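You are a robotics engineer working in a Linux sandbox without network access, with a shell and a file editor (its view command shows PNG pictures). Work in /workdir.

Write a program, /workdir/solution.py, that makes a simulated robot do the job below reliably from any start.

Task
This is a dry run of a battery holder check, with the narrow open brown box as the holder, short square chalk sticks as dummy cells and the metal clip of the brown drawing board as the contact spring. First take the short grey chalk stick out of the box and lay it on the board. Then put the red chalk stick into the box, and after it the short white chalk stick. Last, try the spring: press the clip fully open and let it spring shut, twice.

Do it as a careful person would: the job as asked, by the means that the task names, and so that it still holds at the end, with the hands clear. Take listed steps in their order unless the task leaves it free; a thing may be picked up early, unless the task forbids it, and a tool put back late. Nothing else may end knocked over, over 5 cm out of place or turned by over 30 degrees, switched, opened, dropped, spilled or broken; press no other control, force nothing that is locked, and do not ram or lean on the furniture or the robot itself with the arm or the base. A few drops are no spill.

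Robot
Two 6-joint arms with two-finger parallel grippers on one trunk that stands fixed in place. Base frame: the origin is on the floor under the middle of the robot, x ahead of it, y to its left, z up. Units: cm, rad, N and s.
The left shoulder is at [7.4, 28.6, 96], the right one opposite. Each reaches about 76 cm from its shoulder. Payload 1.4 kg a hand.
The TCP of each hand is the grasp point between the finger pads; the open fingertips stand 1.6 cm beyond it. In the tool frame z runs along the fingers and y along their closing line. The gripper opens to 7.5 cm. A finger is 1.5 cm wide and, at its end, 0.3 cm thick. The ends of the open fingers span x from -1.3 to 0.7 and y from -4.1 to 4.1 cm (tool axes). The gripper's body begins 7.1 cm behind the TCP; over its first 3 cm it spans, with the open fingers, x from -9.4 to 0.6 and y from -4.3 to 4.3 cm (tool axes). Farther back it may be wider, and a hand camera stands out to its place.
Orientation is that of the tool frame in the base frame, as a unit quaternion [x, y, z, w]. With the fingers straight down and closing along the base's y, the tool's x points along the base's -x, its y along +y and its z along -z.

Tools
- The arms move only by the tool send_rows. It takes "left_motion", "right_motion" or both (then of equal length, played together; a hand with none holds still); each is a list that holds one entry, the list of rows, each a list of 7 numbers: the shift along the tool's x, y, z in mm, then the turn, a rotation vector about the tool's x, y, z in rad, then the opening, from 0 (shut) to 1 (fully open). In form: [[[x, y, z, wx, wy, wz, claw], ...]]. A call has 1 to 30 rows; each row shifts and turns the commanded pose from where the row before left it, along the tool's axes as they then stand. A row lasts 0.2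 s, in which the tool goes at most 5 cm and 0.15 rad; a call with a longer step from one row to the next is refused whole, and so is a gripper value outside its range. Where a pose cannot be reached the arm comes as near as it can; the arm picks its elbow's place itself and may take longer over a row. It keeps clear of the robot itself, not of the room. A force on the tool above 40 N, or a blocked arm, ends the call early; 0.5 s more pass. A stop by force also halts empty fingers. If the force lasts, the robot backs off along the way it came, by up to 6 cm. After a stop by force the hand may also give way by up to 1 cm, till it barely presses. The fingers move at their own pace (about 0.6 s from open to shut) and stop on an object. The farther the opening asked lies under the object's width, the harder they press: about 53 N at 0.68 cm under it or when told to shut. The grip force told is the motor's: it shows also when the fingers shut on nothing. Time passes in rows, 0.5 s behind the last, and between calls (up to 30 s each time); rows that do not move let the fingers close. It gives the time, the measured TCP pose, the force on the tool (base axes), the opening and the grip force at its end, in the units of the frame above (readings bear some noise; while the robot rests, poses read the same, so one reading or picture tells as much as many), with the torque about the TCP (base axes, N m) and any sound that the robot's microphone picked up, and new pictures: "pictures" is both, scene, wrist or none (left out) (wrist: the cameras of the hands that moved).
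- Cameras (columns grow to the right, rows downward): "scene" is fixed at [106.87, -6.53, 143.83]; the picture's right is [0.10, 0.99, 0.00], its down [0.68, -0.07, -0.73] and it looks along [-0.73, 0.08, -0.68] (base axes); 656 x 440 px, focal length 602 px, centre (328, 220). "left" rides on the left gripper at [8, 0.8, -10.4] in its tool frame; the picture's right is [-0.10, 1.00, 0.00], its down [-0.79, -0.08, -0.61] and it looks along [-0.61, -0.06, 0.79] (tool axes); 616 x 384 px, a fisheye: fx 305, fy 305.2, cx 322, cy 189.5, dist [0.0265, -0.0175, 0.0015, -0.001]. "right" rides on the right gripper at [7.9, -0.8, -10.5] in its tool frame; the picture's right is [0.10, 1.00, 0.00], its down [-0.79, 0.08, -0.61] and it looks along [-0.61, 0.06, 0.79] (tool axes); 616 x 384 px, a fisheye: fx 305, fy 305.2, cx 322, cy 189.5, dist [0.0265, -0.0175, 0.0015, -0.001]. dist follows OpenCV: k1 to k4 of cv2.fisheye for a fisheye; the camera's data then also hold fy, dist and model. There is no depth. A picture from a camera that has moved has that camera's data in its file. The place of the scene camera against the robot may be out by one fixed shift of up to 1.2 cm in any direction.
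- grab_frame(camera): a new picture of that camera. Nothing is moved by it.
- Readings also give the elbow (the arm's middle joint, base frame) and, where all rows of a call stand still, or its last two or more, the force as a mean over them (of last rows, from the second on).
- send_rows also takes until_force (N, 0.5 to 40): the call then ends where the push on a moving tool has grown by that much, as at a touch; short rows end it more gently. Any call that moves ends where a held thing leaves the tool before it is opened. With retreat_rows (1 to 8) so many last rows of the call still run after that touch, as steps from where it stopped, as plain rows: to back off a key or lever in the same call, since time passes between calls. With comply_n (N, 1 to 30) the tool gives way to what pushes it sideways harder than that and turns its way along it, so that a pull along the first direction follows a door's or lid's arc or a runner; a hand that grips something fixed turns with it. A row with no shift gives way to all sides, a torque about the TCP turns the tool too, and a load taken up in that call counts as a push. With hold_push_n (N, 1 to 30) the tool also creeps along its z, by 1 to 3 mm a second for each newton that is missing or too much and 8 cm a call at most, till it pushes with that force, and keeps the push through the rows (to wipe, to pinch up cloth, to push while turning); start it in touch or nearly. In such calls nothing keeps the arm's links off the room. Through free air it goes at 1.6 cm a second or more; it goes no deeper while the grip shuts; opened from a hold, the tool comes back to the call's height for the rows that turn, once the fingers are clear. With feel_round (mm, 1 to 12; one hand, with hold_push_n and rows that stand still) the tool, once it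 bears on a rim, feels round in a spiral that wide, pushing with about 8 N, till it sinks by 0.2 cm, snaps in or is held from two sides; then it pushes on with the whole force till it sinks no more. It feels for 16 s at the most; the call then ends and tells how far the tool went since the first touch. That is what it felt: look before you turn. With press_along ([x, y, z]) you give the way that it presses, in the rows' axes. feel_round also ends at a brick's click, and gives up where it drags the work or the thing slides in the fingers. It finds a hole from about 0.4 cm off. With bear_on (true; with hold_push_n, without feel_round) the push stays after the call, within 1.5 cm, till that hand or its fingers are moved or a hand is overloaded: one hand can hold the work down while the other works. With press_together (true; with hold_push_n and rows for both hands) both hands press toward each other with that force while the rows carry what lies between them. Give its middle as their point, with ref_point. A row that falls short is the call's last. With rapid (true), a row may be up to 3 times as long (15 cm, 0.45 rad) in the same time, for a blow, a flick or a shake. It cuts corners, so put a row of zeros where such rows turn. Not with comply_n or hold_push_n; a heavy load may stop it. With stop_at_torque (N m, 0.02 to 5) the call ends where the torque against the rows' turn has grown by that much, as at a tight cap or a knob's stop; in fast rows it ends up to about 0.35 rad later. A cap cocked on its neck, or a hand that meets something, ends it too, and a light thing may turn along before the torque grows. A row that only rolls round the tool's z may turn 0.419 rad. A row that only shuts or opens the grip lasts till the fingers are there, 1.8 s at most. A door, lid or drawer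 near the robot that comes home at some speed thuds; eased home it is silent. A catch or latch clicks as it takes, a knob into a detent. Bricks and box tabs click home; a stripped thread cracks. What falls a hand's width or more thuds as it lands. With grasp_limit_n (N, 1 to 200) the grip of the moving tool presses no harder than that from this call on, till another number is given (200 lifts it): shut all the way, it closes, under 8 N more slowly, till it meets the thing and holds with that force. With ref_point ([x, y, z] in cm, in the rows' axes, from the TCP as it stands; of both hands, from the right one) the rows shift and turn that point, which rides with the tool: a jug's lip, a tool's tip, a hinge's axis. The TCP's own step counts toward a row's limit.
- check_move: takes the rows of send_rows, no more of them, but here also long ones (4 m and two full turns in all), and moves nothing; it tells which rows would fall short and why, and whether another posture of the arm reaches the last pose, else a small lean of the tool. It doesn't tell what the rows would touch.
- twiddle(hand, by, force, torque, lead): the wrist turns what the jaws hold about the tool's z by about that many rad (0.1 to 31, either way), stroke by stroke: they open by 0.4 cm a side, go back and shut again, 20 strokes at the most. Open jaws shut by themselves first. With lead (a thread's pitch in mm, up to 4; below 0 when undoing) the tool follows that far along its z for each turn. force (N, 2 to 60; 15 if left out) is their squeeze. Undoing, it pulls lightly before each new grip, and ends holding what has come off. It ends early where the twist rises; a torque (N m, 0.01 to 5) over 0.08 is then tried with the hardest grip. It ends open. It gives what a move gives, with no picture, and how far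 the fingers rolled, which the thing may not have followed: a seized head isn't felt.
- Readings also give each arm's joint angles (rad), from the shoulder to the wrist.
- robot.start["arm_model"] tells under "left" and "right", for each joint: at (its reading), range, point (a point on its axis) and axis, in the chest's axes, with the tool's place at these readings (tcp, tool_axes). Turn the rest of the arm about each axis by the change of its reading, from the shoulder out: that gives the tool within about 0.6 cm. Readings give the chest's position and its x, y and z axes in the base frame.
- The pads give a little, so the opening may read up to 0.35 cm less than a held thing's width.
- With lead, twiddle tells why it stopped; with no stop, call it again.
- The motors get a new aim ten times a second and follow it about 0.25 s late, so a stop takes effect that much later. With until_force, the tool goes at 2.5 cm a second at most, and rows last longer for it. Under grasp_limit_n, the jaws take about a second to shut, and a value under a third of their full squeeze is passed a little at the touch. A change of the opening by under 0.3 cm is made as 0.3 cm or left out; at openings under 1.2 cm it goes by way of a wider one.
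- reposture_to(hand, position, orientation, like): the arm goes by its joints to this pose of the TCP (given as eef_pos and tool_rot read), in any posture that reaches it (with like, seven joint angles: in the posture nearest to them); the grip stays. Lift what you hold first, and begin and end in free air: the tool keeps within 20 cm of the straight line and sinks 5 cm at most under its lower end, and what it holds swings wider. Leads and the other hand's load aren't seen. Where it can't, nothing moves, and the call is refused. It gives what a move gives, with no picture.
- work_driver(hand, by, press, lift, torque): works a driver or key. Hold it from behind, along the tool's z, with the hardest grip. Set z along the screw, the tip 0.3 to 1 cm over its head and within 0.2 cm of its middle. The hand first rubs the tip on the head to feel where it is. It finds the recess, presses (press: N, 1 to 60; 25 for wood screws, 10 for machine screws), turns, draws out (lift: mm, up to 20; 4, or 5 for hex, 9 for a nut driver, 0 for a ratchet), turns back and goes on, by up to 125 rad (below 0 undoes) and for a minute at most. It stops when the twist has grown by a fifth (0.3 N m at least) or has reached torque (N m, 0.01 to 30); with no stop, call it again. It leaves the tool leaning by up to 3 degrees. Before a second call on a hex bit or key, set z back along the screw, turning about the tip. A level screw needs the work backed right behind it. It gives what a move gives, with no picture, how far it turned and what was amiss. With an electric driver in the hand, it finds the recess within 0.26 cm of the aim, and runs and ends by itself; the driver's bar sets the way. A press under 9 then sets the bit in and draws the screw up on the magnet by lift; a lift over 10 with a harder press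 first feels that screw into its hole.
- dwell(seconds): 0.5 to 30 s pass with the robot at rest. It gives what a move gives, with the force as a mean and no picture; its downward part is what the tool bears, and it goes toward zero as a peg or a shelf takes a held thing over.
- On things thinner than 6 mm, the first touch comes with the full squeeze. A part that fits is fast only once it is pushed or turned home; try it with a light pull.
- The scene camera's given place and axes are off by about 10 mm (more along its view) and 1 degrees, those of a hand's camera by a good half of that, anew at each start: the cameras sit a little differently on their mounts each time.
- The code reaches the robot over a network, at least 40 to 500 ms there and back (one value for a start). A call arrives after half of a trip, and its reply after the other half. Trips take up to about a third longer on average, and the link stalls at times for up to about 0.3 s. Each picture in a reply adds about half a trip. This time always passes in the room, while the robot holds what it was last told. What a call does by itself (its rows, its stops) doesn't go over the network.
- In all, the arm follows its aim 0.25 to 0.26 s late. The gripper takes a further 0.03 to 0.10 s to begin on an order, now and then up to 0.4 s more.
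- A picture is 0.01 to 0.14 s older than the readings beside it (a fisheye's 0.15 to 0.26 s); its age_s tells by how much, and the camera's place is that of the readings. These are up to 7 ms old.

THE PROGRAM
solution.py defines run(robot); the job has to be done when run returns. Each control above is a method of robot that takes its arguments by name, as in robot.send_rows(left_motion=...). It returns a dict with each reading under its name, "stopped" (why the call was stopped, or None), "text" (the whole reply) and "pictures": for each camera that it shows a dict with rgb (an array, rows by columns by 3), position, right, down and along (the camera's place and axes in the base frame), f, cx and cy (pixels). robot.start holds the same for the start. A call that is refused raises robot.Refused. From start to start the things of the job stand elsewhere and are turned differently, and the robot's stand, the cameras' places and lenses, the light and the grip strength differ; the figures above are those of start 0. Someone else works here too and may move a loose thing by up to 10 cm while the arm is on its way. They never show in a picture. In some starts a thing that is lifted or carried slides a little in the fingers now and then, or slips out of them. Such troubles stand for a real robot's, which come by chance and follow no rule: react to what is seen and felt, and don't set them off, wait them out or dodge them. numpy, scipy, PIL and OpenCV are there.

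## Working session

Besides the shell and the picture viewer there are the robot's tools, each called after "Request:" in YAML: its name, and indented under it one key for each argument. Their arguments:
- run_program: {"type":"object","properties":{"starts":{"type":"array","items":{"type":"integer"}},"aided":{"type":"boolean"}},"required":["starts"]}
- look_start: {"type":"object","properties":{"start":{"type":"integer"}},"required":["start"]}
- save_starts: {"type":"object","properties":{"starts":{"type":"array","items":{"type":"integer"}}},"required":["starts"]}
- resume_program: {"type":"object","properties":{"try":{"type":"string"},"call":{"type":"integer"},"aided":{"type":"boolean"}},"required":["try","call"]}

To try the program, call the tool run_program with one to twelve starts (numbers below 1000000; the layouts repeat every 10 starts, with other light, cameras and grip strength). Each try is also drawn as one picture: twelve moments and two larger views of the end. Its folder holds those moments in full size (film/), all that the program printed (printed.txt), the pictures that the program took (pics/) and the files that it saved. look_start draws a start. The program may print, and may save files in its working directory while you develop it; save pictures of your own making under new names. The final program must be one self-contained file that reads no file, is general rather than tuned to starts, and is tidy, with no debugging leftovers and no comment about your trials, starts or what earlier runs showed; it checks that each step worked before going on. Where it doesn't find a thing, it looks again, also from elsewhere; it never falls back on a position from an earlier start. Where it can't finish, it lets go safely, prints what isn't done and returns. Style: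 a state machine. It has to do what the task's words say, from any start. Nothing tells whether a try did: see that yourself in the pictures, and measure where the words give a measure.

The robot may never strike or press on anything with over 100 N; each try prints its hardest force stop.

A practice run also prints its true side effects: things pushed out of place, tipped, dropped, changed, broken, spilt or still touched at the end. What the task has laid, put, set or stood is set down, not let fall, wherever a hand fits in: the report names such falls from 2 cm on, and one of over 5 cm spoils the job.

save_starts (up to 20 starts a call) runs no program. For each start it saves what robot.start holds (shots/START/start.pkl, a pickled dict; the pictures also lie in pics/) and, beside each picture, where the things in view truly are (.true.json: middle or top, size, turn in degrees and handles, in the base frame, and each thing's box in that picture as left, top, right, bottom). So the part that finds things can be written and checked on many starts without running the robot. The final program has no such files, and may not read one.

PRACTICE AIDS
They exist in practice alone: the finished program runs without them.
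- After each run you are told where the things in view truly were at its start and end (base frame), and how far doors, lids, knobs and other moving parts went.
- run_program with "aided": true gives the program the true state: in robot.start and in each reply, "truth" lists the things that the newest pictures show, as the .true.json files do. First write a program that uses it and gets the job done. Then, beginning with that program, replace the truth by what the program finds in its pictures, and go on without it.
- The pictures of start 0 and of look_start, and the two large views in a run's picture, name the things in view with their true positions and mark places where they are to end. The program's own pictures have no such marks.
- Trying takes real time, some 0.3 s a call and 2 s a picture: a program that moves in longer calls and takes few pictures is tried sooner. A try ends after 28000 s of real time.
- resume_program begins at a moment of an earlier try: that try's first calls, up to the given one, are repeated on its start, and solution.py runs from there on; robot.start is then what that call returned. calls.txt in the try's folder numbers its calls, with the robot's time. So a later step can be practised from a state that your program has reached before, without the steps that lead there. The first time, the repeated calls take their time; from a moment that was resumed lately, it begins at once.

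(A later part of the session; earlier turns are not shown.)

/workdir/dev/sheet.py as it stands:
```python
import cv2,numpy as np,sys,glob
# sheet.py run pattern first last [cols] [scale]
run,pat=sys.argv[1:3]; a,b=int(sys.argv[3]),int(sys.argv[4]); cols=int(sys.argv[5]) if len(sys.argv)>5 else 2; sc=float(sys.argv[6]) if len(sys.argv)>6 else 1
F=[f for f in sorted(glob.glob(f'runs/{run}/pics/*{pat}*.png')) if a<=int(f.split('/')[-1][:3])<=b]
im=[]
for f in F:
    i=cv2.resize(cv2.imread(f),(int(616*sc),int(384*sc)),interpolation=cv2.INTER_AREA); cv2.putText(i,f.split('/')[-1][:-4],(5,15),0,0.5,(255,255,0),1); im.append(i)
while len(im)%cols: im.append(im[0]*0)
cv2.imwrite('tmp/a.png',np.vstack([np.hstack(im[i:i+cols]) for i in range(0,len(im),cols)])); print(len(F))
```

```bash
cd /workdir; cat runs/007_start0/out.txt | cut -c1-260
```

```text
begin None t0 tip [ 29.62 -15.16  22.79] w 7.49 hpr [0. 0. 0.] F [0.0, 0.0, -1.0]
  look#0 t13 [ 45.7  -27.22  15.16] err [ 0.1  -0.1  -0.26] m [146] tz 75.57 | boar 51.1 14.3 y-86 s1.00 v0.78 | box 64.6 -19.7 y91 s0.99 v1.00
      true: grey [63.0, -19.0, 76.5] y0.0 t0 | sang [43.8, -15.2, 76.3] y-47.0 t0 | whit [52.5, -20.3, 76.3] y3.0 t0 | will [63.0, -19.0, 76.9] y-90.0 t0 | draw [49.9, 15.2, 76.9] y-176.0 t0
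  look#1 t17 [ 54.64 -26.7   10.92] err [ 0.27 -0.22 -0.13] m [108, 95] tz 75.44 | boar 51.1 14.3 y-86 s1.00 v0.78 | box 63.5 -19.1 y91 s0.97 v0.85
      true: grey [63.0, -19.0, 76.5] y0.0 t0 | sang [43.8, -15.2, 76.3] y-47.0 t0 | whit [52.5, -20.3, 76.3] y3.0 t0 | will [63.0, -19.0, 76.9] y-90.0 t0
  look#2 t23 [ 56.66 -24.02   7.46] err [-0.35  0.75 -0.41] m [93, 91, 87] tz 75.61 | boar 51.1 14.3 y-86 s1.00 v0.78 | box 63.3 -18.8 y90 s0.99 v0.92
      true: grey [63.0, -19.0, 76.5] y0.0 t0 | sang [43.8, -15.2, 76.3] y-47.0 t0 | whit [52.5, -20.3, 76.3] y3.0 t0 | will [63.0, -19.0, 76.9] y-90.0 t0
choose_step None t23 tip [ 56.65 -24.02   7.48] w 7.49 hpr [-36.53   0.     0.  ] F [1.6, 0.1, -0.8]
find_stick grey stick t23 tip [ 56.65 -24.02   7.48] w 7.49 hpr [-36.53   0.     0.  ] F [1.6, 0.1, -0.8]
  look#3 t29 [ 60.61 -20.19   7.  ] err [ 0.43 -0.79  0.06] m [70, 74, 85] tz 75.65 | boar 50.2 15.5 y-87 s1.00 v0.78 | box 63.3 -19.1 y90 s0.98 v0.99 | grey 63.8 -19.1 y3 s0.88 v0.74 | red  44.0 -14.8 y132 s0.95 v1.00 | whit 52.5 -20.0 y3 s0.73 v1.00
      true: grey [63.0, -19.0, 76.5] y0.0 t0 | sang [43.8, -15.2, 76.3] y-47.0 t0 | whit [52.5, -20.3, 76.3] y3.0 t0 | will [63.0, -19.0, 76.9] y-90.0 t0
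align_with_stick grey stick t29 tip [ 60.61 -20.19   7.  ] w 7.49 hpr [11.11  0.    0.  ] F [0.8, -0.3, 1.0]
  look#4 t33 [ 63.6  -18.99   3.52] err [-0.03  0.19 -0.09] m [42, 76, 59] tz 75.54 | boar 50.2 15.5 y-87 s1.00 v0.78 | box 63.3 -19.1 y90 s0.98 v0.93 | grey 64.4 -19.1 y4 s0.88 v0.66 | red  44.0 -14.8 y132 s0.95 v1.00 | whit 52.5 -20.0 y3 s0.73 v1.00
      true: grey [63.0, -19.0, 76.5] y0.0 t0 | sang [43.8, -15.2, 76.3] y-47.0 t0 | whit [52.5, -20.3, 76.3] y3.0 t0 | will [63.0, -19.0, 76.9] y-90.0 t0
grasp grey stick t33 tip [ 63.6  -18.99   3.52] w 2.84 hpr [ 4.28 27.5   0.  ] F [1.2, -0.6, 1.8]
lift grey stick t39 tip [ 64.39 -19.19   0.54] w 0.58 hpr [ 4.03 27.5   0.  ] F [-2.4, -0.2, 4.6]
  look#5 t42 [ 64.11 -19.02   2.44] err [-0.28  0.16 -0.67] m [37, 70, 57] tz 75.53 | boar 50.2 15.5 y-87 s1.00 v0.78 | box 63.2 -19.0 y94 s0.95 v0.92 | grey 64.4 -19.1 y4 s0.88 v0.66 | red  44.0 -14.8 y132 s0.95 v1.00 | whit 52.5 -20.0 y3 s0.73 v1.00
      true: grey [63.0, -19.0, 78.4] y4.0 t3 | sang [43.8, -15.2, 76.3] y-47.0 t0 | whit [52.5, -20.3, 76.3] y3.0 t0 | will [62.9, -19.0, 76.9] y-86.0 t0
   hold grey 63.6 -19.4 y-8 s0.67 v0.24 -0.53 0.75
carry grey stick t42 tip [ 64.11 -19.02   2.44] w 0.58 hpr [ 4.03 27.5   0.  ] F [-7.6, -0.8, -0.5]
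  look#6 t49 [49.51  9.73  3.04] err [ 0.03 -0.08 -0.06] m [] tz 75.53 | boar 50.2 15.5 y-87 s1.00 v0.78 | box 63.2 -19.0 y94 s0.95 v0.92 | grey 63.6 -19.1 y4 s0.00 v0.00 | red  44.0 -14.8 y132 s0.95 v1.00 | whit 52.5 -20.0 y3 s0.73 v1.00
      true: grey [48.7, 8.9, 78.7] y42.0 t2 | sang [43.8, -15.2, 76.3] y-47.0 t0 | whit [52.5, -20.3, 76.3] y3.0 t0 | draw [49.9, 15.2, 76.9] y-176.0 t0 | will [62.9, -19.0, 76.9] y-86.0 t0
   hold grey 48.6 8.9 y42 s1.00 v0.42 -1.24 -0.53
  look#7 t52 [48.34 10.07  2.55] err [-0.15 -0.15 -0.55] m [] tz 75.53 | boar 50.2 15.5 y-87 s1.00 v0.78 | box 63.2 -19.0 y94 s0.95 v0.92 | grey 48.6 8.9 y43 s0.00 v0.00 | red  44.0 -14.8 y132 s0.95 v1.00 | whit 52.5 -20.0 y3 s0.73 v1.00
      true: grey [47.6, 9.1, 78.1] y43.0 t3 | sang [43.8, -15.2, 76.3] y-47.0 t0 | whit [52.5, -20.3, 76.3] y3.0 t0 | draw [49.9, 15.2, 76.9] y-176.0 t0 | will [62.9, -19.0, 76.9] y-86.0 t0
   hold grey 47.5 9.1 y42 s1.00 v0.47 -1.3 -1.24
set_down grey stick t52 tip [48.34 10.07  2.55] w 0.58 hpr [43.46 27.5   0.  ] F [4.4, 3.4, -1.1]
find_stick grey stick t59 tip [49.08 10.43  2.88] w 1.37 hpr [43.46 27.5   0.  ] F [-5.8, -5.9, 0.0]
  look#8 t62 [45.82  7.61  6.75] err [-0.21 -0.18 -0.15] m [20] tz 75.63 | boar 50.2 15.5 y-87 s1.00 v0.78 | box 63.2 -19.0 y94 s0.95 v0.92 | grey 48.4 10.1 y44 s1.00 v1.00 | red  44.0 -14.8 y132 s0.95 v1.00 | whit 52.5 -20.0 y3 s0.73 v1.00
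      true: grey [48.2, 9.8, 76.7] y43.0 t0 | sang [43.8, -15.2, 76.3] y-47.0 t0 | whit [52.5, -20.3, 76.3] y3.0 t0 | draw [49.9, 15.2, 76.9] y-176.0 t0 | will [62.9, -19.0, 76.9] y-86.0 t0
choose_step grey stick t62 tip [45.82  7.61  6.75] w 7.45 hpr [43.38  0.    0.  ] F [5.5, 4.8, -0.1]
find_stick red stick t62 tip [45.82  7.61  6.75] w 7.45 hpr [43.38  0.    0.  ] F [5.5, 4.8, -0.1]
  look#9 t67 [ 41.69 -15.7    6.97] err [0.26 0.15 0.16] m [127, 115, 39] tz 75.81 | boar 50.2 15.5 y-87 s1.00 v0.78 | box 63.2 -19.0 y94 s0.95 v0.92 | grey 48.4 10.1 y45 s1.00 v1.00 | red  43.9 -15.2 y133 s0.89 v1.00 | whit 52.5 -20.0 y3 s0.73 v1.00
      true: grey [48.2, 9.8, 76.7] y43.0 t0 | sang [43.8, -15.2, 76.3] y-47.0 t0 | whit [52.5, -20.3, 76.3] y3.0 t0 | will [62.9, -19.0, 76.9] y-86.0 t0 | draw [49.9, 15.2, 76.9] y-176.0 t0
align_with_stick red stick t67 tip [ 41.69 -15.7    6.97] w 7.45 hpr [21.81  0.    0.  ] F [4.8, 1.9, 0.6]
  look#10 t72 [ 43.82 -15.16   2.91] err [-0.09  0.02 -0.07] m [69, 17, 48] tz 75.93 | boar 50.2 15.5 y-87 s1.00 v0.78 | box 63.2 -19.0 y94 s0.95 v0.92 | grey 48.4 10.1 y45 s1.00 v1.00 | red  43.9 -15.2 y133 s0.88 v1.00 | whit 52.5 -20.0 y3 s0.73 v1.00
      true: grey [48.2, 9.8, 76.7] y43.0 t0 | sang [43.8, -15.2, 76.3] y-47.0 t0 | whit [52.5, -20.3, 76.3] y3.0 t0 | will [62.9, -19.0, 76.9] y-86.0 t0 | draw [49.9, 15.2, 76.9] y-176.0 t0
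grasp red stick t72 tip [ 43.82 -15.16   2.91] w 2.95 hpr [-46.61   0.     0.  ] F [-0.4, 0.4, 1.1]
  !! Setback('the red stick is not held')
recover red stick t79 tip [ 43.65 -15.32  -0.04] w 0.0 hpr [-46.52   0.     0.  ] F [-0.1, -0.3, 8.8]
choose_step red stick t81 tip [ 43.58 -15.41   6.82] w 0.0 hpr [-46.52   0.     0.  ] F [0.2, 0.3, -2.0]
find_stick red stick t81 tip [ 43.58 -15.41   6.82] w 0.0 hpr [-46.52   0.     0.  ] F [0.2, 0.3, -2.0]
  look#11 t85 [ 41.27 -16.39   6.79] err [-0.05 -0.15 -0.18] m [122, 43, 115] tz 75.97 | boar 50.2 15.5 y-87 s1.00 v0.78 | box 63.2 -19.0 y94 s0.95 v0.92 | grey 48.4 10.1 y45 s1.00 v1.00 | red  43.9 -15.2 y133 s0.88 v1.00 | whit 52.5 -20.0 y3 s0.73 v1.00
      true: grey [48.2, 9.8, 76.7] y43.0 t0 | sang [824.9, -515.2, -5999.7] y-46.0 t0 | whit [52.5, -20.3, 76.3] y3.0 t0 | will [62.9, -19.0, 76.9] y-86.0 t0 | draw [49.9, 15.2, 76.9] y-176.0 t0
  !! Setback('the red stick is not to be seen')
recover red stick t90 tip [ 24.92 -40.15  21.  ] w 7.45 hpr [0. 0. 0.] F [4.7, -0.7, 2.1]
choose_step red stick t93 tip [ 24.94 -40.07  20.77] w 7.45 hpr [0. 0. 0.] F [-2.8, 1.7, -1.6]
find_stick red stick t93 tip [ 24.94 -40.07  20.77] w 7.45 hpr [0. 0. 0.] F [-2.8, 1.7, -1.6]
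  !! Setback('the red stick is not to be seen')
recover red stick t93 tip [ 24.94 -40.07  20.77] w 7.45 hpr [0. 0. 0.] F [-2.8, 1.7, -1.6]
choose_step red stick t97 tip [ 24.94 -40.11  20.72] w 7.45 hpr [0. 0. 0.] F [2.7, -0.7, 2.0]
find_stick red stick t97 tip [ 24.94 -40.11  20.72] w 7.45 hpr [0. 0. 0.] F [2.7, -0.7, 2.0]
  !! Setback('the red stick is not to be seen')
recover red stick t97 tip [ 24.94 -40.11  20.72] w 7.45 hpr [0. 0. 0.] F [2.7, -0.7, 2.0]
choose_step red stick t101 tip [ 24.94 -40.13  20.72] w 7.45 hpr [0. 0. 0.] F [1.8, -1.2, 1.2]
find_stick red stick t101 tip [ 24.94 -40.13  20.72] w 7.45 hpr [0. 0. 0.] F [1.8, -1.2, 1.2]
  !! Setback('the red stick is not to be seen')
recover red stick t101 tip [ 24.94 -40.13  20.72] w 7.45 hpr [0. 0. 0.] F [1.8, -1.2, 1.2]
choose_step red stick t104 tip [ 24.89 -40.11  20.6 ] w 7.45 hpr [0. 0. 0.] F [-2.8, 0.1, -1.1]
find_stick red stick t104 tip [ 24.89 -40.11  20.6 ] w 7.45 hpr [0. 0. 0.] F [-2.8, 0.1, -1.1]
  !! Setback('the red stick is not to be seen')
recover red stick t104 tip [ 24.89 -40.11  20.6 ] w 7.45 hpr [0. 0. 0.] F [-2.8, 0.1, -1.1]
choose_step red stick t108 tip [ 24.93 -40.13  20.6 ] w 7.45 hpr [0. 0. 0.] F [2.1, -1.5, 0.8]
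find_stick red stick t108 tip [ 24.93 -40.13  20.6 ] w 7.45 hpr [0. 0. 0.] F [2.1, -1.5, 0.8]
  !! Setback('the red stick is not to be seen')
recover red stick t108 tip [ 24.93 -40.13  20.6 ] w 7.45 hpr [0. 0. 0.] F [2.1, -1.5, 0.8]
choose_step red stick t112 tip [ 24.89 -40.06  20.35] w 7.45 hpr [0. 0. 0.] F [-3.1, -0.2, -1.0]
find_stick red stick t112 tip [ 24.89 -40.06  20.35] w 7.45 hpr [0. 0. 0.] F [-3.1, -0.2, -1.0]
  !! Setback('the red stick is not to be seen')
recover red stick t112 tip [ 24.89 -40.06  20.35] w 7.45 hpr [0. 0. 0.] F [-3.1, -0.2, -1.0]
choose_step red stick t115 tip [ 24.88 -40.09  20.33] w 7.45 hpr [0. 0. 0.] F [1.8, -0.6, 1.7]
find_stick red stick t115 tip [ 24.88 -40.09  20.33] w 7.45 hpr [0. 0. 0.] F [1.8, -0.6, 1.7]
  !! Setback('the red stick is not to be seen')
recover red stick t115 tip [ 24.88 -40.09  20.33] w 7.45 hpr [0. 0. 0.] F [1.8, -0.6, 1.7]
choose_step red stick t119 tip [ 24.86 -40.03  20.07] w 7.45 hpr [0. 0. 0.] F [-2.7, 1.0, -1.6]
find_stick red stick t119 tip [ 24.86 -40.03  20.07] w 7.45 hpr [0. 0. 0.] F [-2.7, 1.0, -1.6]
  !! Setback('the red stick is not to be seen')
recover red stick t119 tip [ 24.86 -40.03  20.07] w 7.45 hpr [0. 0. 0.] F [-2.7, 1.0, -1.6]
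choose_step red stick t123 tip [ 24.88 -40.1   20.09] w 7.45 hpr [0. 0. 0.] F [2.9, -2.2, 1.7]
find_stick red stick t123 tip [ 24.88 -40.1   20.09] w 7.45 hpr [0. 0. 0.] F [2.9, -2.2, 1.7]
  !! Setback('the red stick is not to be seen')
give_up red stick t123 tip [ 24.88 -40.1   20.09] w 7.45 hpr [0. 0. 0.] F [2.9, -2.2, 1.7]
```

```bash
cd /workdir; sed -n 1,50p runs/007_start0/calls.txt | tr '\n' ';'; python dev/sheet.py 007_start0 right 1 99 3 0.8
```

```text
1 3.3 s send_rows;2 4.3 s reposture_to;3 7.1 s send_rows;4 8.1 s reposture_to;5 8.4 s grab_frame;6 12.0 s send_rows;7 13.0 s send_rows;8 16.4 s send_rows;9 17.4 s send_rows;10 22.4 s send_rows;11 23.4 s send_rows;12 28.0 s send_rows;13 29.0 s send_rows;14 31.8 s send_rows;15 32.8 s send_rows;16 35.6 s send_rows;17 38.7 s send_rows;18 40.5 s send_rows;19 41.5 s send_rows;20 48.0 s send_rows;21 49.1 s send_rows;22 51.0 s send_rows;23 52.0 s send_rows;24 54.7 s send_rows;25 55.7 s send_rows;26 57.5 s send_rows;27 59.1 s send_rows;28 61.0 s send_rows;29 62.0 s send_rows;30 65.7 s send_rows;31 66.7 s send_rows;32 71.3 s send_rows;33 72.3 s send_rows;34 75.2 s send_rows;35 78.7 s send_rows;36 81.0 s send_rows;37 84.2 s send_rows;38 85.2 s send_rows;39 89.6 s send_rows;40 90.0 s grab_frame;41 92.1 s send_rows;42 93.3 s send_rows;43 93.6 s grab_frame;44 95.7 s send_rows;45 96.9 s send_rows;46 97.2 s grab_frame;47 99.3 s send_rows;48 100.6 s send_rows;49 100.9 s grab_frame;50 103.0 s send_rows;12
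```

View /workdir/tmp/a.png

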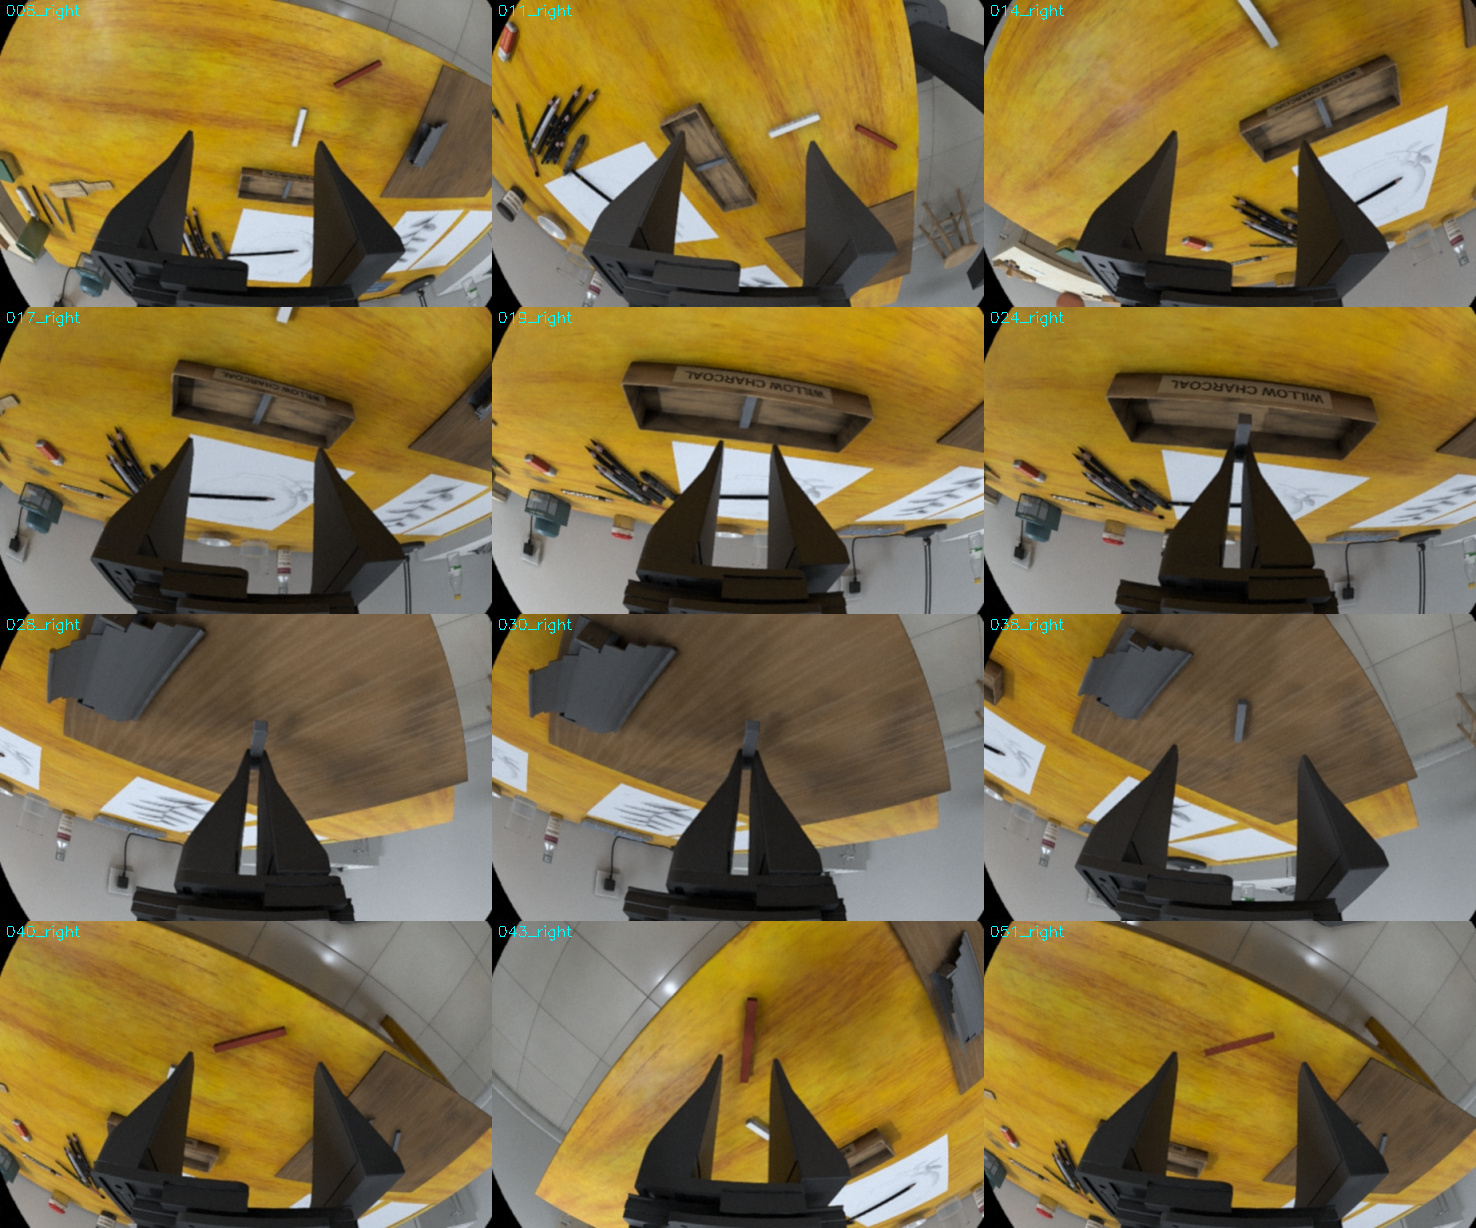

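```bash
cd /workdir; cat > solution.py <<'E'
def run(robot):
    for lim in (3,4,5,6,7,8,9,10,12,14,16,18,20,24,30):
        r=robot.send_rows(right_motion=[[[0,0,0,0,0,0,0]]*4],grasp_limit_n=lim)
        print(lim,r['time_s'],r['right_gripper_width'],r['right_grasp_force'],r['stopped'],[k for k in r if 'sound' in k or 'hear' in k])
        if r['right_gripper_width']<0.2: print(r['text'][-300:]); break
E
```

```text
(no output)
```

Request:
resume_program:
  try: "runs/007_start0"
  call: 34
  aided: true

```text
start 0: the program ran to its end; ended at 105 s after 15 calls; force stops 0; side effects: pastel sanguine is still touched; picture: runs/008_start0/film.png
truly, at the start (base frame, cm): grey pastel stick middle [63.0, -19.0, 76.5], turned 0.0 degrees; drawing board top [49.8, 16.4, 76.4], turned -176.0 degrees; sanguine pastel stick middle [43.8, -15.2, 76.3], turned -47.0 degrees; willow box top [63.0, -19.0, 76.1], turned -90.0 degrees; white pastel stick middle [52.5, -20.3, 76.3], turned 3.0 degrees; drawing board clip middle [50.9, 1.0, 77.4], turned to -0.0 degrees (shut 0.0, open 32.0); drawing board middle [49.9, 15.2, 76.9], turned -176.0 degrees; willow charcoal box middle [63.0, -19.0, 76.9], turned -90.0 degrees
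truly, at the end (base frame, cm): grey pastel stick middle [48.2, 9.8, 76.7], turned 43.0 degrees; drawing board top [49.8, 16.4, 76.4], turned -176.0 degrees; sanguine pastel stick middle [43.6, -15.4, 76.3], turned -46.0 degrees; willow box top [62.9, -19.0, 76.1], turned -86.0 degrees; white pastel stick middle [52.5, -20.3, 76.3], turned 3.0 degrees; drawing board clip middle [50.9, 1.0, 77.4], turned to -0.0 degrees (shut 0.0, open 32.0); willow charcoal box middle [62.9, -19.0, 76.9], turned -86.0 degrees; drawing board middle [49.9, 15.2, 76.9], turned -176.0 degrees; medium charcoal pencil middle [84.2, -18.6, 76.4], turned 107.0 degrees; pot sketch middle [85.2, -15.1, 76.0], its own corners [[70.9, -3.9, 76.0], [69.9, -24.9, 76.0], [99.6, -26.2, 76.0], [100.5, -5.3, 76.0]], 100% lying open; paper blending stump middle [83.6, -27.9, 76.6], turned 17.0 degrees; soft charcoal pencil middle [85.6, -29.9, 76.3], turned -163.0 degrees
truly, parts that move: drawing board clip turns from 0 (shut) to 32 (open) degrees: -0 at the start, -0 to -0 on the way, -0 at the end; compass leg turns from 0 (shut) to 45 (open) degrees: 0 at the start, 0 to 0 on the way, 0 at the end
3 81.7 1.94 2.4 None []
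4 83.3 1.62 3.4 None []
5 84.9 1.62 2.4 None []
6 87.0 0.61 6.1 None []
7 88.7 0.61 6.7 None []
8 90.3 0.61 6.2 None []
9 91.9 0.61 7.1 None []
10 93.5 0.61 6.7 None []
12 95.2 0.61 10.5 None []
14 96.8 0.61 9.9 None []
16 98.4 0.61 14.6 None []
18 100.0 0.61 14.6 None []
20 101.6 0.58 21.0 None []
24 103.2 0.58 20.4 None []
30 104.8 0.58 30.9 None []
```

```bash
cd /workdir; cat > solution.py <<'E'
def run(robot):
    for lim in (7,7,7.9,7.9,9,9,11,11,13,13,15,15,18,18,18,22,22,26,30,200):
        t=robot.send_rows(right_motion=[[[0,0,0,0,0,0,0.38]]*2],grasp_limit_n=lim)
        r=robot.send_rows(right_motion=[[[0,0,0,0,0,0,0]]*4],grasp_limit_n=lim)
        print(lim,t['right_gripper_width'],round(r['time_s']-t['time_s'],1),r['right_gripper_width'],r['right_grasp_force'],r['stopped'],r['right_force'])
        if r['right_gripper_width']<0.2: print(r['text'][-300:]); break
E
```

```text
(no output)
```

Request:
resume_program:
  try: "runs/007_start0"
  call: 34

```text
start 0: the program ran to its end; ended at 120 s after 20 calls; force stops 0; side effects: pastel sanguine broken; picture: runs/009_start0/film.png
truly, at the start (base frame, cm): grey pastel stick middle [63.0, -19.0, 76.5], turned 0.0 degrees; drawing board top [49.8, 16.4, 76.4], turned -176.0 degrees; sanguine pastel stick middle [43.8, -15.2, 76.3], turned -47.0 degrees; willow box top [63.0, -19.0, 76.1], turned -90.0 degrees; white pastel stick middle [52.5, -20.3, 76.3], turned 3.0 degrees; drawing board clip middle [50.9, 1.0, 77.4], turned to -0.0 degrees (shut 0.0, open 32.0); drawing board middle [49.9, 15.2, 76.9], turned -176.0 degrees; willow charcoal box middle [63.0, -19.0, 76.9], turned -90.0 degrees
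truly, at the end (base frame, cm): grey pastel stick middle [48.2, 9.8, 76.7], turned 43.0 degrees; drawing board top [49.8, 16.4, 76.4], turned -176.0 degrees; sanguine pastel stick middle [824.9, -515.2, -5999.7], turned -46.0 degrees; willow box top [62.9, -19.0, 76.1], turned -86.0 degrees; white pastel stick middle [52.5, -20.3, 76.3], turned 3.0 degrees; drawing board clip middle [50.9, 1.0, 77.4], turned to -0.0 degrees (shut 0.0, open 32.0); willow charcoal box middle [62.9, -19.0, 76.9], turned -86.0 degrees; drawing board middle [49.9, 15.2, 76.9], turned -176.0 degrees; soft charcoal pencil middle [76.7, -32.5, 76.3], turned -170.0 degrees; medium charcoal pencil middle [84.2, -18.6, 76.4], turned 107.0 degrees; medium charcoal pencil middle [80.0, -33.6, 76.3], turned -168.0 degrees; pot sketch middle [85.2, -15.1, 76.0], its own corners [[70.9, -3.9, 76.0], [69.9, -24.9, 76.0], [99.6, -26.2, 76.0], [100.5, -5.3, 76.0]], 100% lying open; paper blending stump middle [83.6, -27.9, 76.6], turned 17.0 degrees
truly, parts that move: drawing board clip turns from 0 (shut) to 32 (open) degrees: -0 at the start, -0 to -0 on the way, -0 at the end
7 2.95 3.2 0.61 8.6 None [0.0, -0.4, 8.5]
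7 2.81 3.0 0.61 8.1 None [2.0, 1.3, -0.3]
7.9 2.81 2.9 0.61 9.5 None [2.3, 2.0, 0.6]
7.9 2.81 3.1 0.61 8.0 None [2.2, 0.9, 0.6]
9 2.81 3.5 0.61 12.2 None [2.0, 0.7, -0.6]
9 2.81 3.0 0.61 10.9 None [1.0, -0.6, 0.0]
11 2.81 3.0 0.61 10.7 None [-0.2, -0.3, 1.3]
11 2.81 2.8 0.61 9.8 None [0.9, 0.5, 0.2]
13 2.81 2.8 0.61 10.5 None [-0.8, 0.6, 0.2]
13 2.81 2.3 0.0 9.6 stopped in row 2 (right hand): the held thing left the tool; the commanded pose is now the measured one [-1.2, -0.7, -0.2]
9, -24.4, 114.58]
right joints allow a turn about the tool's z of: [0.873, -3.316]
chest position: [0.02, -0.03, 96.01]
chest axes: [[1.0, 0.0, 0.0], [0.0, 1.0, 0.0], [0.0, 0.0, 1.0]]
heard: crash
stopped in row 2 (right hand): the held thing left the tool; the commanded pose is now the measured one
```

```bash
cd /workdir; cat > solution.py <<'E'
def run(robot):
    out=[]
    for lim in (7,)*14+(7.9,)*14:
        t=robot.send_rows(right_motion=[[[0,0,0,0,0,0,0.38]]*2],grasp_limit_n=lim)
        r=robot.send_rows(right_motion=[[[0,0,0,0,0,0,0]]*2],grasp_limit_n=lim)
        out.append((lim,r['right_gripper_width'],r['right_grasp_force']))
        if r['right_gripper_width']<0.2: break
    print(out); out=[]
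    for lim in (12,20,25,30,33,36,40,45,50,200):
        r=robot.send_rows(right_motion=[[[0,0,0,0,0,0,0]]*4],grasp_limit_n=lim)
        out.append((lim,r['right_gripper_width'],r['right_grasp_force']))
        if r['right_gripper_width']<0.2: break
    print(out)
E
```

```text
(no output)
```

Request:
resume_program:
  try: "runs/007_start0"
  call: 34

```text
start 0: the program ran to its end; ended at 199 s after 57 calls; force stops 0; side effects: pastel sanguine broken; picture: runs/010_start0/film.png
truly, at the start (base frame, cm): grey pastel stick middle [63.0, -19.0, 76.5], turned 0.0 degrees; drawing board top [49.8, 16.4, 76.4], turned -176.0 degrees; sanguine pastel stick middle [43.8, -15.2, 76.3], turned -47.0 degrees; willow box top [63.0, -19.0, 76.1], turned -90.0 degrees; white pastel stick middle [52.5, -20.3, 76.3], turned 3.0 degrees; drawing board clip middle [50.9, 1.0, 77.4], turned to -0.0 degrees (shut 0.0, open 32.0); drawing board middle [49.9, 15.2, 76.9], turned -176.0 degrees; willow charcoal box middle [63.0, -19.0, 76.9], turned -90.0 degrees
truly, at the end (base frame, cm): grey pastel stick middle [48.2, 9.8, 76.7], turned 43.0 degrees; drawing board top [49.8, 16.4, 76.4], turned -176.0 degrees; sanguine pastel stick middle [824.9, -515.2, -5999.7], turned -46.0 degrees; willow box top [62.9, -19.0, 76.1], turned -86.0 degrees; white pastel stick middle [52.5, -20.3, 76.3], turned 3.0 degrees; drawing board clip middle [50.9, 1.0, 77.4], turned to -0.0 degrees (shut 0.0, open 32.0); willow charcoal box middle [62.9, -19.0, 76.9], turned -86.0 degrees; drawing board middle [49.9, 15.2, 76.9], turned -176.0 degrees; soft charcoal pencil middle [76.7, -32.5, 76.3], turned -170.0 degrees; medium charcoal pencil middle [84.2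, -18.6, 76.4], turned 107.0 degrees; medium charcoal pencil middle [80.0, -33.6, 76.3], turned -168.0 degrees; pot sketch middle [85.2, -15.1, 76.0], its own corners [[70.9, -3.9, 76.0], [69.9, -24.9, 76.0], [99.6, -26.2, 76.0], [100.5, -5.3, 76.0]], 100% lying open; paper blending stump middle [83.6, -27.9, 76.6], turned 17.0 degrees
truly, parts that move: drawing board clip turns from 0 (shut) to 32 (open) degrees: -0 at the start, -0 to -0 on the way, -0 at the end
[(7, 0.61, 8.6), (7, 0.61, 8.2), (7, 0.61, 9.5), (7, 0.61, 10.9), (7, 0.61, 8.3), (7, 0.61, 8.1), (7, 0.61, 7.9), (7, 0.61, 8.0), (7, 0.61, 9.7), (7, 0.61, 7.6), (7, 0.61, 8.1), (7, 0.61, 8.0), (7, 0.61, 7.7), (7, 0.61, 9.3), (7.9, 0.61, 7.7), (7.9, 0.61, 7.7), (7.9, 0.61, 8.8), (7.9, 0.61, 7.6), (7.9, 0.61, 9.8), (7.9, 0.61, 10.3), (7.9, 0.61, 7.6), (7.9, 0.61, 7.7), (7.9, 0.61, 7.9), (7.9, 0.61, 7.8), (7.9, 0.61, 8.5), (7.9, 0.61, 8.1), (7.9, 0.61, 7.9), (7.9, 0.61, 6.4)]
[(12, 0.0, 8.2)]
```

```bash
cd /workdir; cat > solution.py <<'E'
def run(robot):
    out=[]
    for lim in (7,7):
        t=robot.send_rows(right_motion=[[[0,0,0,0,0,0,0.38]]*2],grasp_limit_n=lim)
        r=robot.send_rows(right_motion=[[[0,0,0,0,0,0,0]]*2],grasp_limit_n=lim)
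        out.append((lim,r['right_gripper_width'],r['right_grasp_force'],r['right_force'],r['right_eef_pos']))
        if r['right_gripper_width']<0.2: break
    print(out); out=[]
    for lim in (7,7,8,9,10,11,12,13,14,16,18,20,25,30,33,36,40,45,50,200):
        r=robot.send_rows(right_motion=[[[0,0,0,0,0,0,0]]*4],grasp_limit_n=lim)
        out.append((lim,r['time_s'],r['right_gripper_width'],r['right_grasp_force']))
        if r['right_gripper_width']<0.2: print(r['stopped']); break
    print(out)
E
```

```text
(no output)
```

Request:
resume_program:
  try: "runs/007_start0"
  call: 34

```text
start 0: the program ran to its end; ended at 113 s after 22 calls; force stops 0; side effects: pastel sanguine broken; picture: runs/011_start0/film.png
truly, at the start (base frame, cm): grey pastel stick middle [63.0, -19.0, 76.5], turned 0.0 degrees; drawing board top [49.8, 16.4, 76.4], turned -176.0 degrees; sanguine pastel stick middle [43.8, -15.2, 76.3], turned -47.0 degrees; willow box top [63.0, -19.0, 76.1], turned -90.0 degrees; white pastel stick middle [52.5, -20.3, 76.3], turned 3.0 degrees; drawing board clip middle [50.9, 1.0, 77.4], turned to -0.0 degrees (shut 0.0, open 32.0); drawing board middle [49.9, 15.2, 76.9], turned -176.0 degrees; willow charcoal box middle [63.0, -19.0, 76.9], turned -90.0 degrees
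truly, at the end (base frame, cm): grey pastel stick middle [48.2, 9.8, 76.7], turned 43.0 degrees; drawing board top [49.8, 16.4, 76.4], turned -176.0 degrees; sanguine pastel stick middle [824.9, -515.2, -5999.7], turned -46.0 degrees; willow box top [62.9, -19.0, 76.1], turned -86.0 degrees; white pastel stick middle [52.5, -20.3, 76.3], turned 3.0 degrees; drawing board clip middle [50.9, 1.0, 77.4], turned to -0.0 degrees (shut 0.0, open 32.0); willow charcoal box middle [62.9, -19.0, 76.9], turned -86.0 degrees; drawing board middle [49.9, 15.2, 76.9], turned -176.0 degrees; soft charcoal pencil middle [76.7, -32.5, 76.3], turned -170.0 degrees; medium charcoal pencil middle [84.2, -18.6, 76.4], turned 107.0 degrees; medium charcoal pencil middle [80.0, -33.6, 76.3], turned -168.0 degrees; pot sketch middle [85.2, -15.1, 76.0], its own corners [[70.9, -3.9, 76.0], [69.9, -24.9, 76.0], [99.6, -26.2, 76.0], [100.5, -5.3, 76.0]], 100% lying open; paper blending stump middle [83.6, -27.9, 76.6], turned 17.0 degrees; soft charcoal pencil middle [85.6, -29.9, 76.3], turned -163.0 degrees
truly, parts that move: drawing board clip turns from 0 (shut) to 32 (open) degrees: -0 at the start, -0 to -0 on the way, -0 at the end
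[(7, 0.61, 8.6, [0.1, -0.4, 8.5], [43.62, -15.36, 77.51]), (7, 0.61, 8.2, [2.0, 1.3, -0.3], [43.72, -15.36, 77.59])]
stopped in row 2 (right hand): the held thing left the tool; the commanded pose is now the measured one
[(7, 85.9, 0.61, 8.0), (7, 87.5, 0.61, 8.0), (8, 89.1, 0.61, 8.3), (9, 90.7, 0.61, 7.6), (10, 92.3, 0.61, 8.4), (11, 94.0, 0.61, 8.3), (12, 95.6, 0.61, 8.2), (13, 97.2, 0.61, 10.0), (14, 98.8, 0.61, 10.8), (16, 100.5, 0.58, 14.8), (18, 102.2, 0.58, 15.7), (20, 103.8, 0.58, 20.6), (25, 105.4, 0.58, 26.3), (30, 107.0, 0.58, 25.8), (33, 108.6, 0.58, 31.2), (36, 110.2, 0.58, 31.5), (40, 111.8, 0.58, 31.4), (45, 112.8, 0.0, 40.4)]
```

```bash
cd /workdir; ls; ls src dev runs; wc -l src/*; cat dev/build.sh; cat src/a_geometry.py
```

```text
dev
pics
runs
shots
solution.py
src
start0
tmp
dev:
ba.py
base.py
build.sh
cam.py
debug.py
e1.py
e2.py
gt.py
kin.py
sheet.py
t1.py
t10.py
t11.py
t12.py
t13.py
t14.py
t15.py
t2.py
t3.py
t4.py
t5.py
t6.py
t7.py
t8.py
t9.py
x3.py
x4.py
xbase.py

runs:
002_start0
003_start0
003_start1
003_start2
004_start0
005_start0
006_start0
006_start3
007_start0
008_start0
009_start0
010_start0
011_start0

src:
a_geometry.py
b_views.py
c_things.py
d_arm.py
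e_bench.py
f_job.py
  140 src/a_geometry.py
  287 src/b_views.py
  175 src/c_things.py
  201 src/d_arm.py
  157 src/e_bench.py
  281 src/f_job.py
 1241 total
#!/bin/bash
cd /workdir; cat src/a_geometry.py <(echo; echo) src/b_views.py <(echo; echo) src/c_things.py src/d_arm.py "$@" > solution.py
"""Dry run of a battery holder check with three chalk sticks, a box and a drawing board's clip.

The arms' readings are some degrees off, so every wrist picture is matched to the grain of the
table, which calibrates the arms and cameras as the job goes on. Things are found by colour and
outline, and the fingers are steered to them by sight. Lengths are in cm, angles in rad.
"""
import itertools
from contextlib import suppress
from dataclasses import dataclass, replace
from functools import cached_property

import cv2
import numpy as np
from scipy.spatial.transform import Rotation

UP = np.array([0.0, 0.0, 1.0])
FINGERS_DOWN = np.diag([-1.0, 1.0, -1.0])
TABLE_GUESS = 76.0
ROW_TIME = 0.2

# The hand, in its tool frame.
FULL_OPENING = 7.5
TIP = np.array([0.1, 0.0, 1.6])
FINGER_APEX = np.array([0.6, 0.15, 1.6])
FINGER_FRONT = 0.65
FINGER_SECTIONS = [(1.6, -0.4, 0.3), (0.65, -1.45, 0.45), (-0.9, -2.6, 0.75), (-2.6, -3.5, 1.45),
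                   (-5.2, -5.1, 2.55), (-6.2, -9.4, 2.55)]  # z, rear x, thickness

# The way of working.
WORK_MIDDLE, WORK_HALF_SIZE, FARTHEST = np.array([48.0, 0.0, 0.0]), 36.0, 68.0
LOW_HOVER, OVER_CLIP, HIGH_HOVER = 3.1, 4.4, 7.0  # heights of the fingertips over the table
GRIP_FORCE, RELEASE_OPENING = 18, 1.4
DEEPEST_AIM = 11.5
CALIBRATION_VIEWS = [((-5, 2, 0), 15, 0.0), ((0, -2, 0), 11, -0.9), ((3, 2, 0), 8, 0.7),
                     ((-3, 8, 0), 12, 0.3), ((0, 12, 0), 9, -0.4), ((-6, 4, 0), 17, -0.3)]  # shift, height, turn


# ---------------------------------------------------------------------------------- geometry

def turn(vector):
    """Rotation matrix of a rotation vector."""
    return cv2.Rodrigues(np.asarray(vector, float))[0]


def turn_vector(matrix):
    return cv2.Rodrigues(np.ascontiguousarray(matrix, float))[0].ravel()


def unit(angle):
    return np.array([np.cos(angle), np.sin(angle), 0.0])


def wrap(angle, period=2 * np.pi):
    return (angle + period / 2) % period - period / 2


def ramp(value, low, high):
    return np.clip((value - low) / (high - low), 0.0, 1.0)


def skew(vectors):
    return np.cross(np.eye(3), vectors[..., None, :])


def attitude(heading, pitch=0.0, roll=0.0):
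    """Tool axes that close across `heading`, pitched along that line and rolled about it."""
    return turn(heading * UP) @ turn([roll, 0, 0]) @ turn([0, -pitch, 0]) @ FINGERS_DOWN


def cuboid(length, width, height):
    return np.array(list(itertools.product((-length / 2, length / 2), (-width / 2, width / 2), (0.0, height))))


def finger_sections(opening):
    """Corners of the fingers' cross-sections in the tool frame: [finger, section, corner, xyz]."""
    return np.array([[[(x, side * (opening / 2 + y), z) for x in (rear, FINGER_FRONT) for y in (0, thickness)]
                      for z, rear, thickness in FINGER_SECTIONS] for side in (-1, 1)])


class Kinematics:
    """One arm's joint model, in the base frame."""

    MIN_ELBOW = 0.6
    JOINT_MARGIN = 0.05

    def __init__(self, start, side):
        model = start["arm_model"][side]
        chest, origin = np.array(start["chest axes"], float).T, np.array(start["chest position"], float)
        self.joints = [i for i, axis in enumerate(model["axis"]) if np.any(axis)]
        self.rest = np.array(model["at"])[self.joints]
        self.low, self.high = (np.array(model["range"])[self.joints] + [self.JOINT_MARGIN, -self.JOINT_MARGIN]).T
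        self.low[2] = self.MIN_ELBOW
        self.points = np.array(model["point"])[self.joints] @ chest.T + origin
        self.axes = np.array(model["axis"])[self.joints] @ chest.T
        self.axes /= np.linalg.norm(self.axes, axis=1, keepdims=True)
        self.tcp = chest @ model["tcp"] + origin
        self.tool = nearest_rotation(chest @ np.array(model["tool_axes"]).T)

    def chain(self, q):
        """TCP, tool axes, and each joint's axis and point."""
        rotation, shift, axes, points = np.eye(3), np.zeros(3), [], []
        for axis, point, angle in zip(self.axes, self.points, q - self.rest):
            axes.append(rotation @ axis)
            points.append(rotation @ point + shift)
            rotation = rotation @ turn(axis * angle)
            shift = points[-1] - rotation @ point
        return rotation @ self.tcp + shift, rotation @ self.tool, np.array(axes), np.array(points)

    def forward(self, q):
        return self.chain(q)[:2]

    def inverse(self, tcp, tool, q, offsets):
        """Joint readings that bring the tool to a pose, given the readings' offsets; None if out of reach."""
        last = np.inf
        for _ in range(40):
            at, rotation, axes, points = self.chain(q + offsets)
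            error = np.r_[tcp - at, 20 * turn_vector(tool @ rotation.T)]
            size = np.linalg.norm(error)
            if size < 0.01:
                return q
            if abs(last - size) < 0.01 * size:
                break
            last = size
            jacobian = np.vstack([np.cross(axes, at - points).T, 20 * axes.T])
            step = np.linalg.solve(jacobian.T @ jacobian + 0.05 * np.eye(6), jacobian.T @ error)
            q = np.clip(q + step * min(1.0, 0.6 / np.abs(step).max()), self.low, self.high)
        return None

    def bearing(self, point):
        return np.arctan2(point[1] - self.points[0, 1], point[0] - self.points[0, 0])

    def radius(self, point):
        return np.linalg.norm((point - self.points[0])[:2])


def nearest_rotation(matrix):
    u, _, vt = np.linalg.svd(matrix)
    return u @ vt
```

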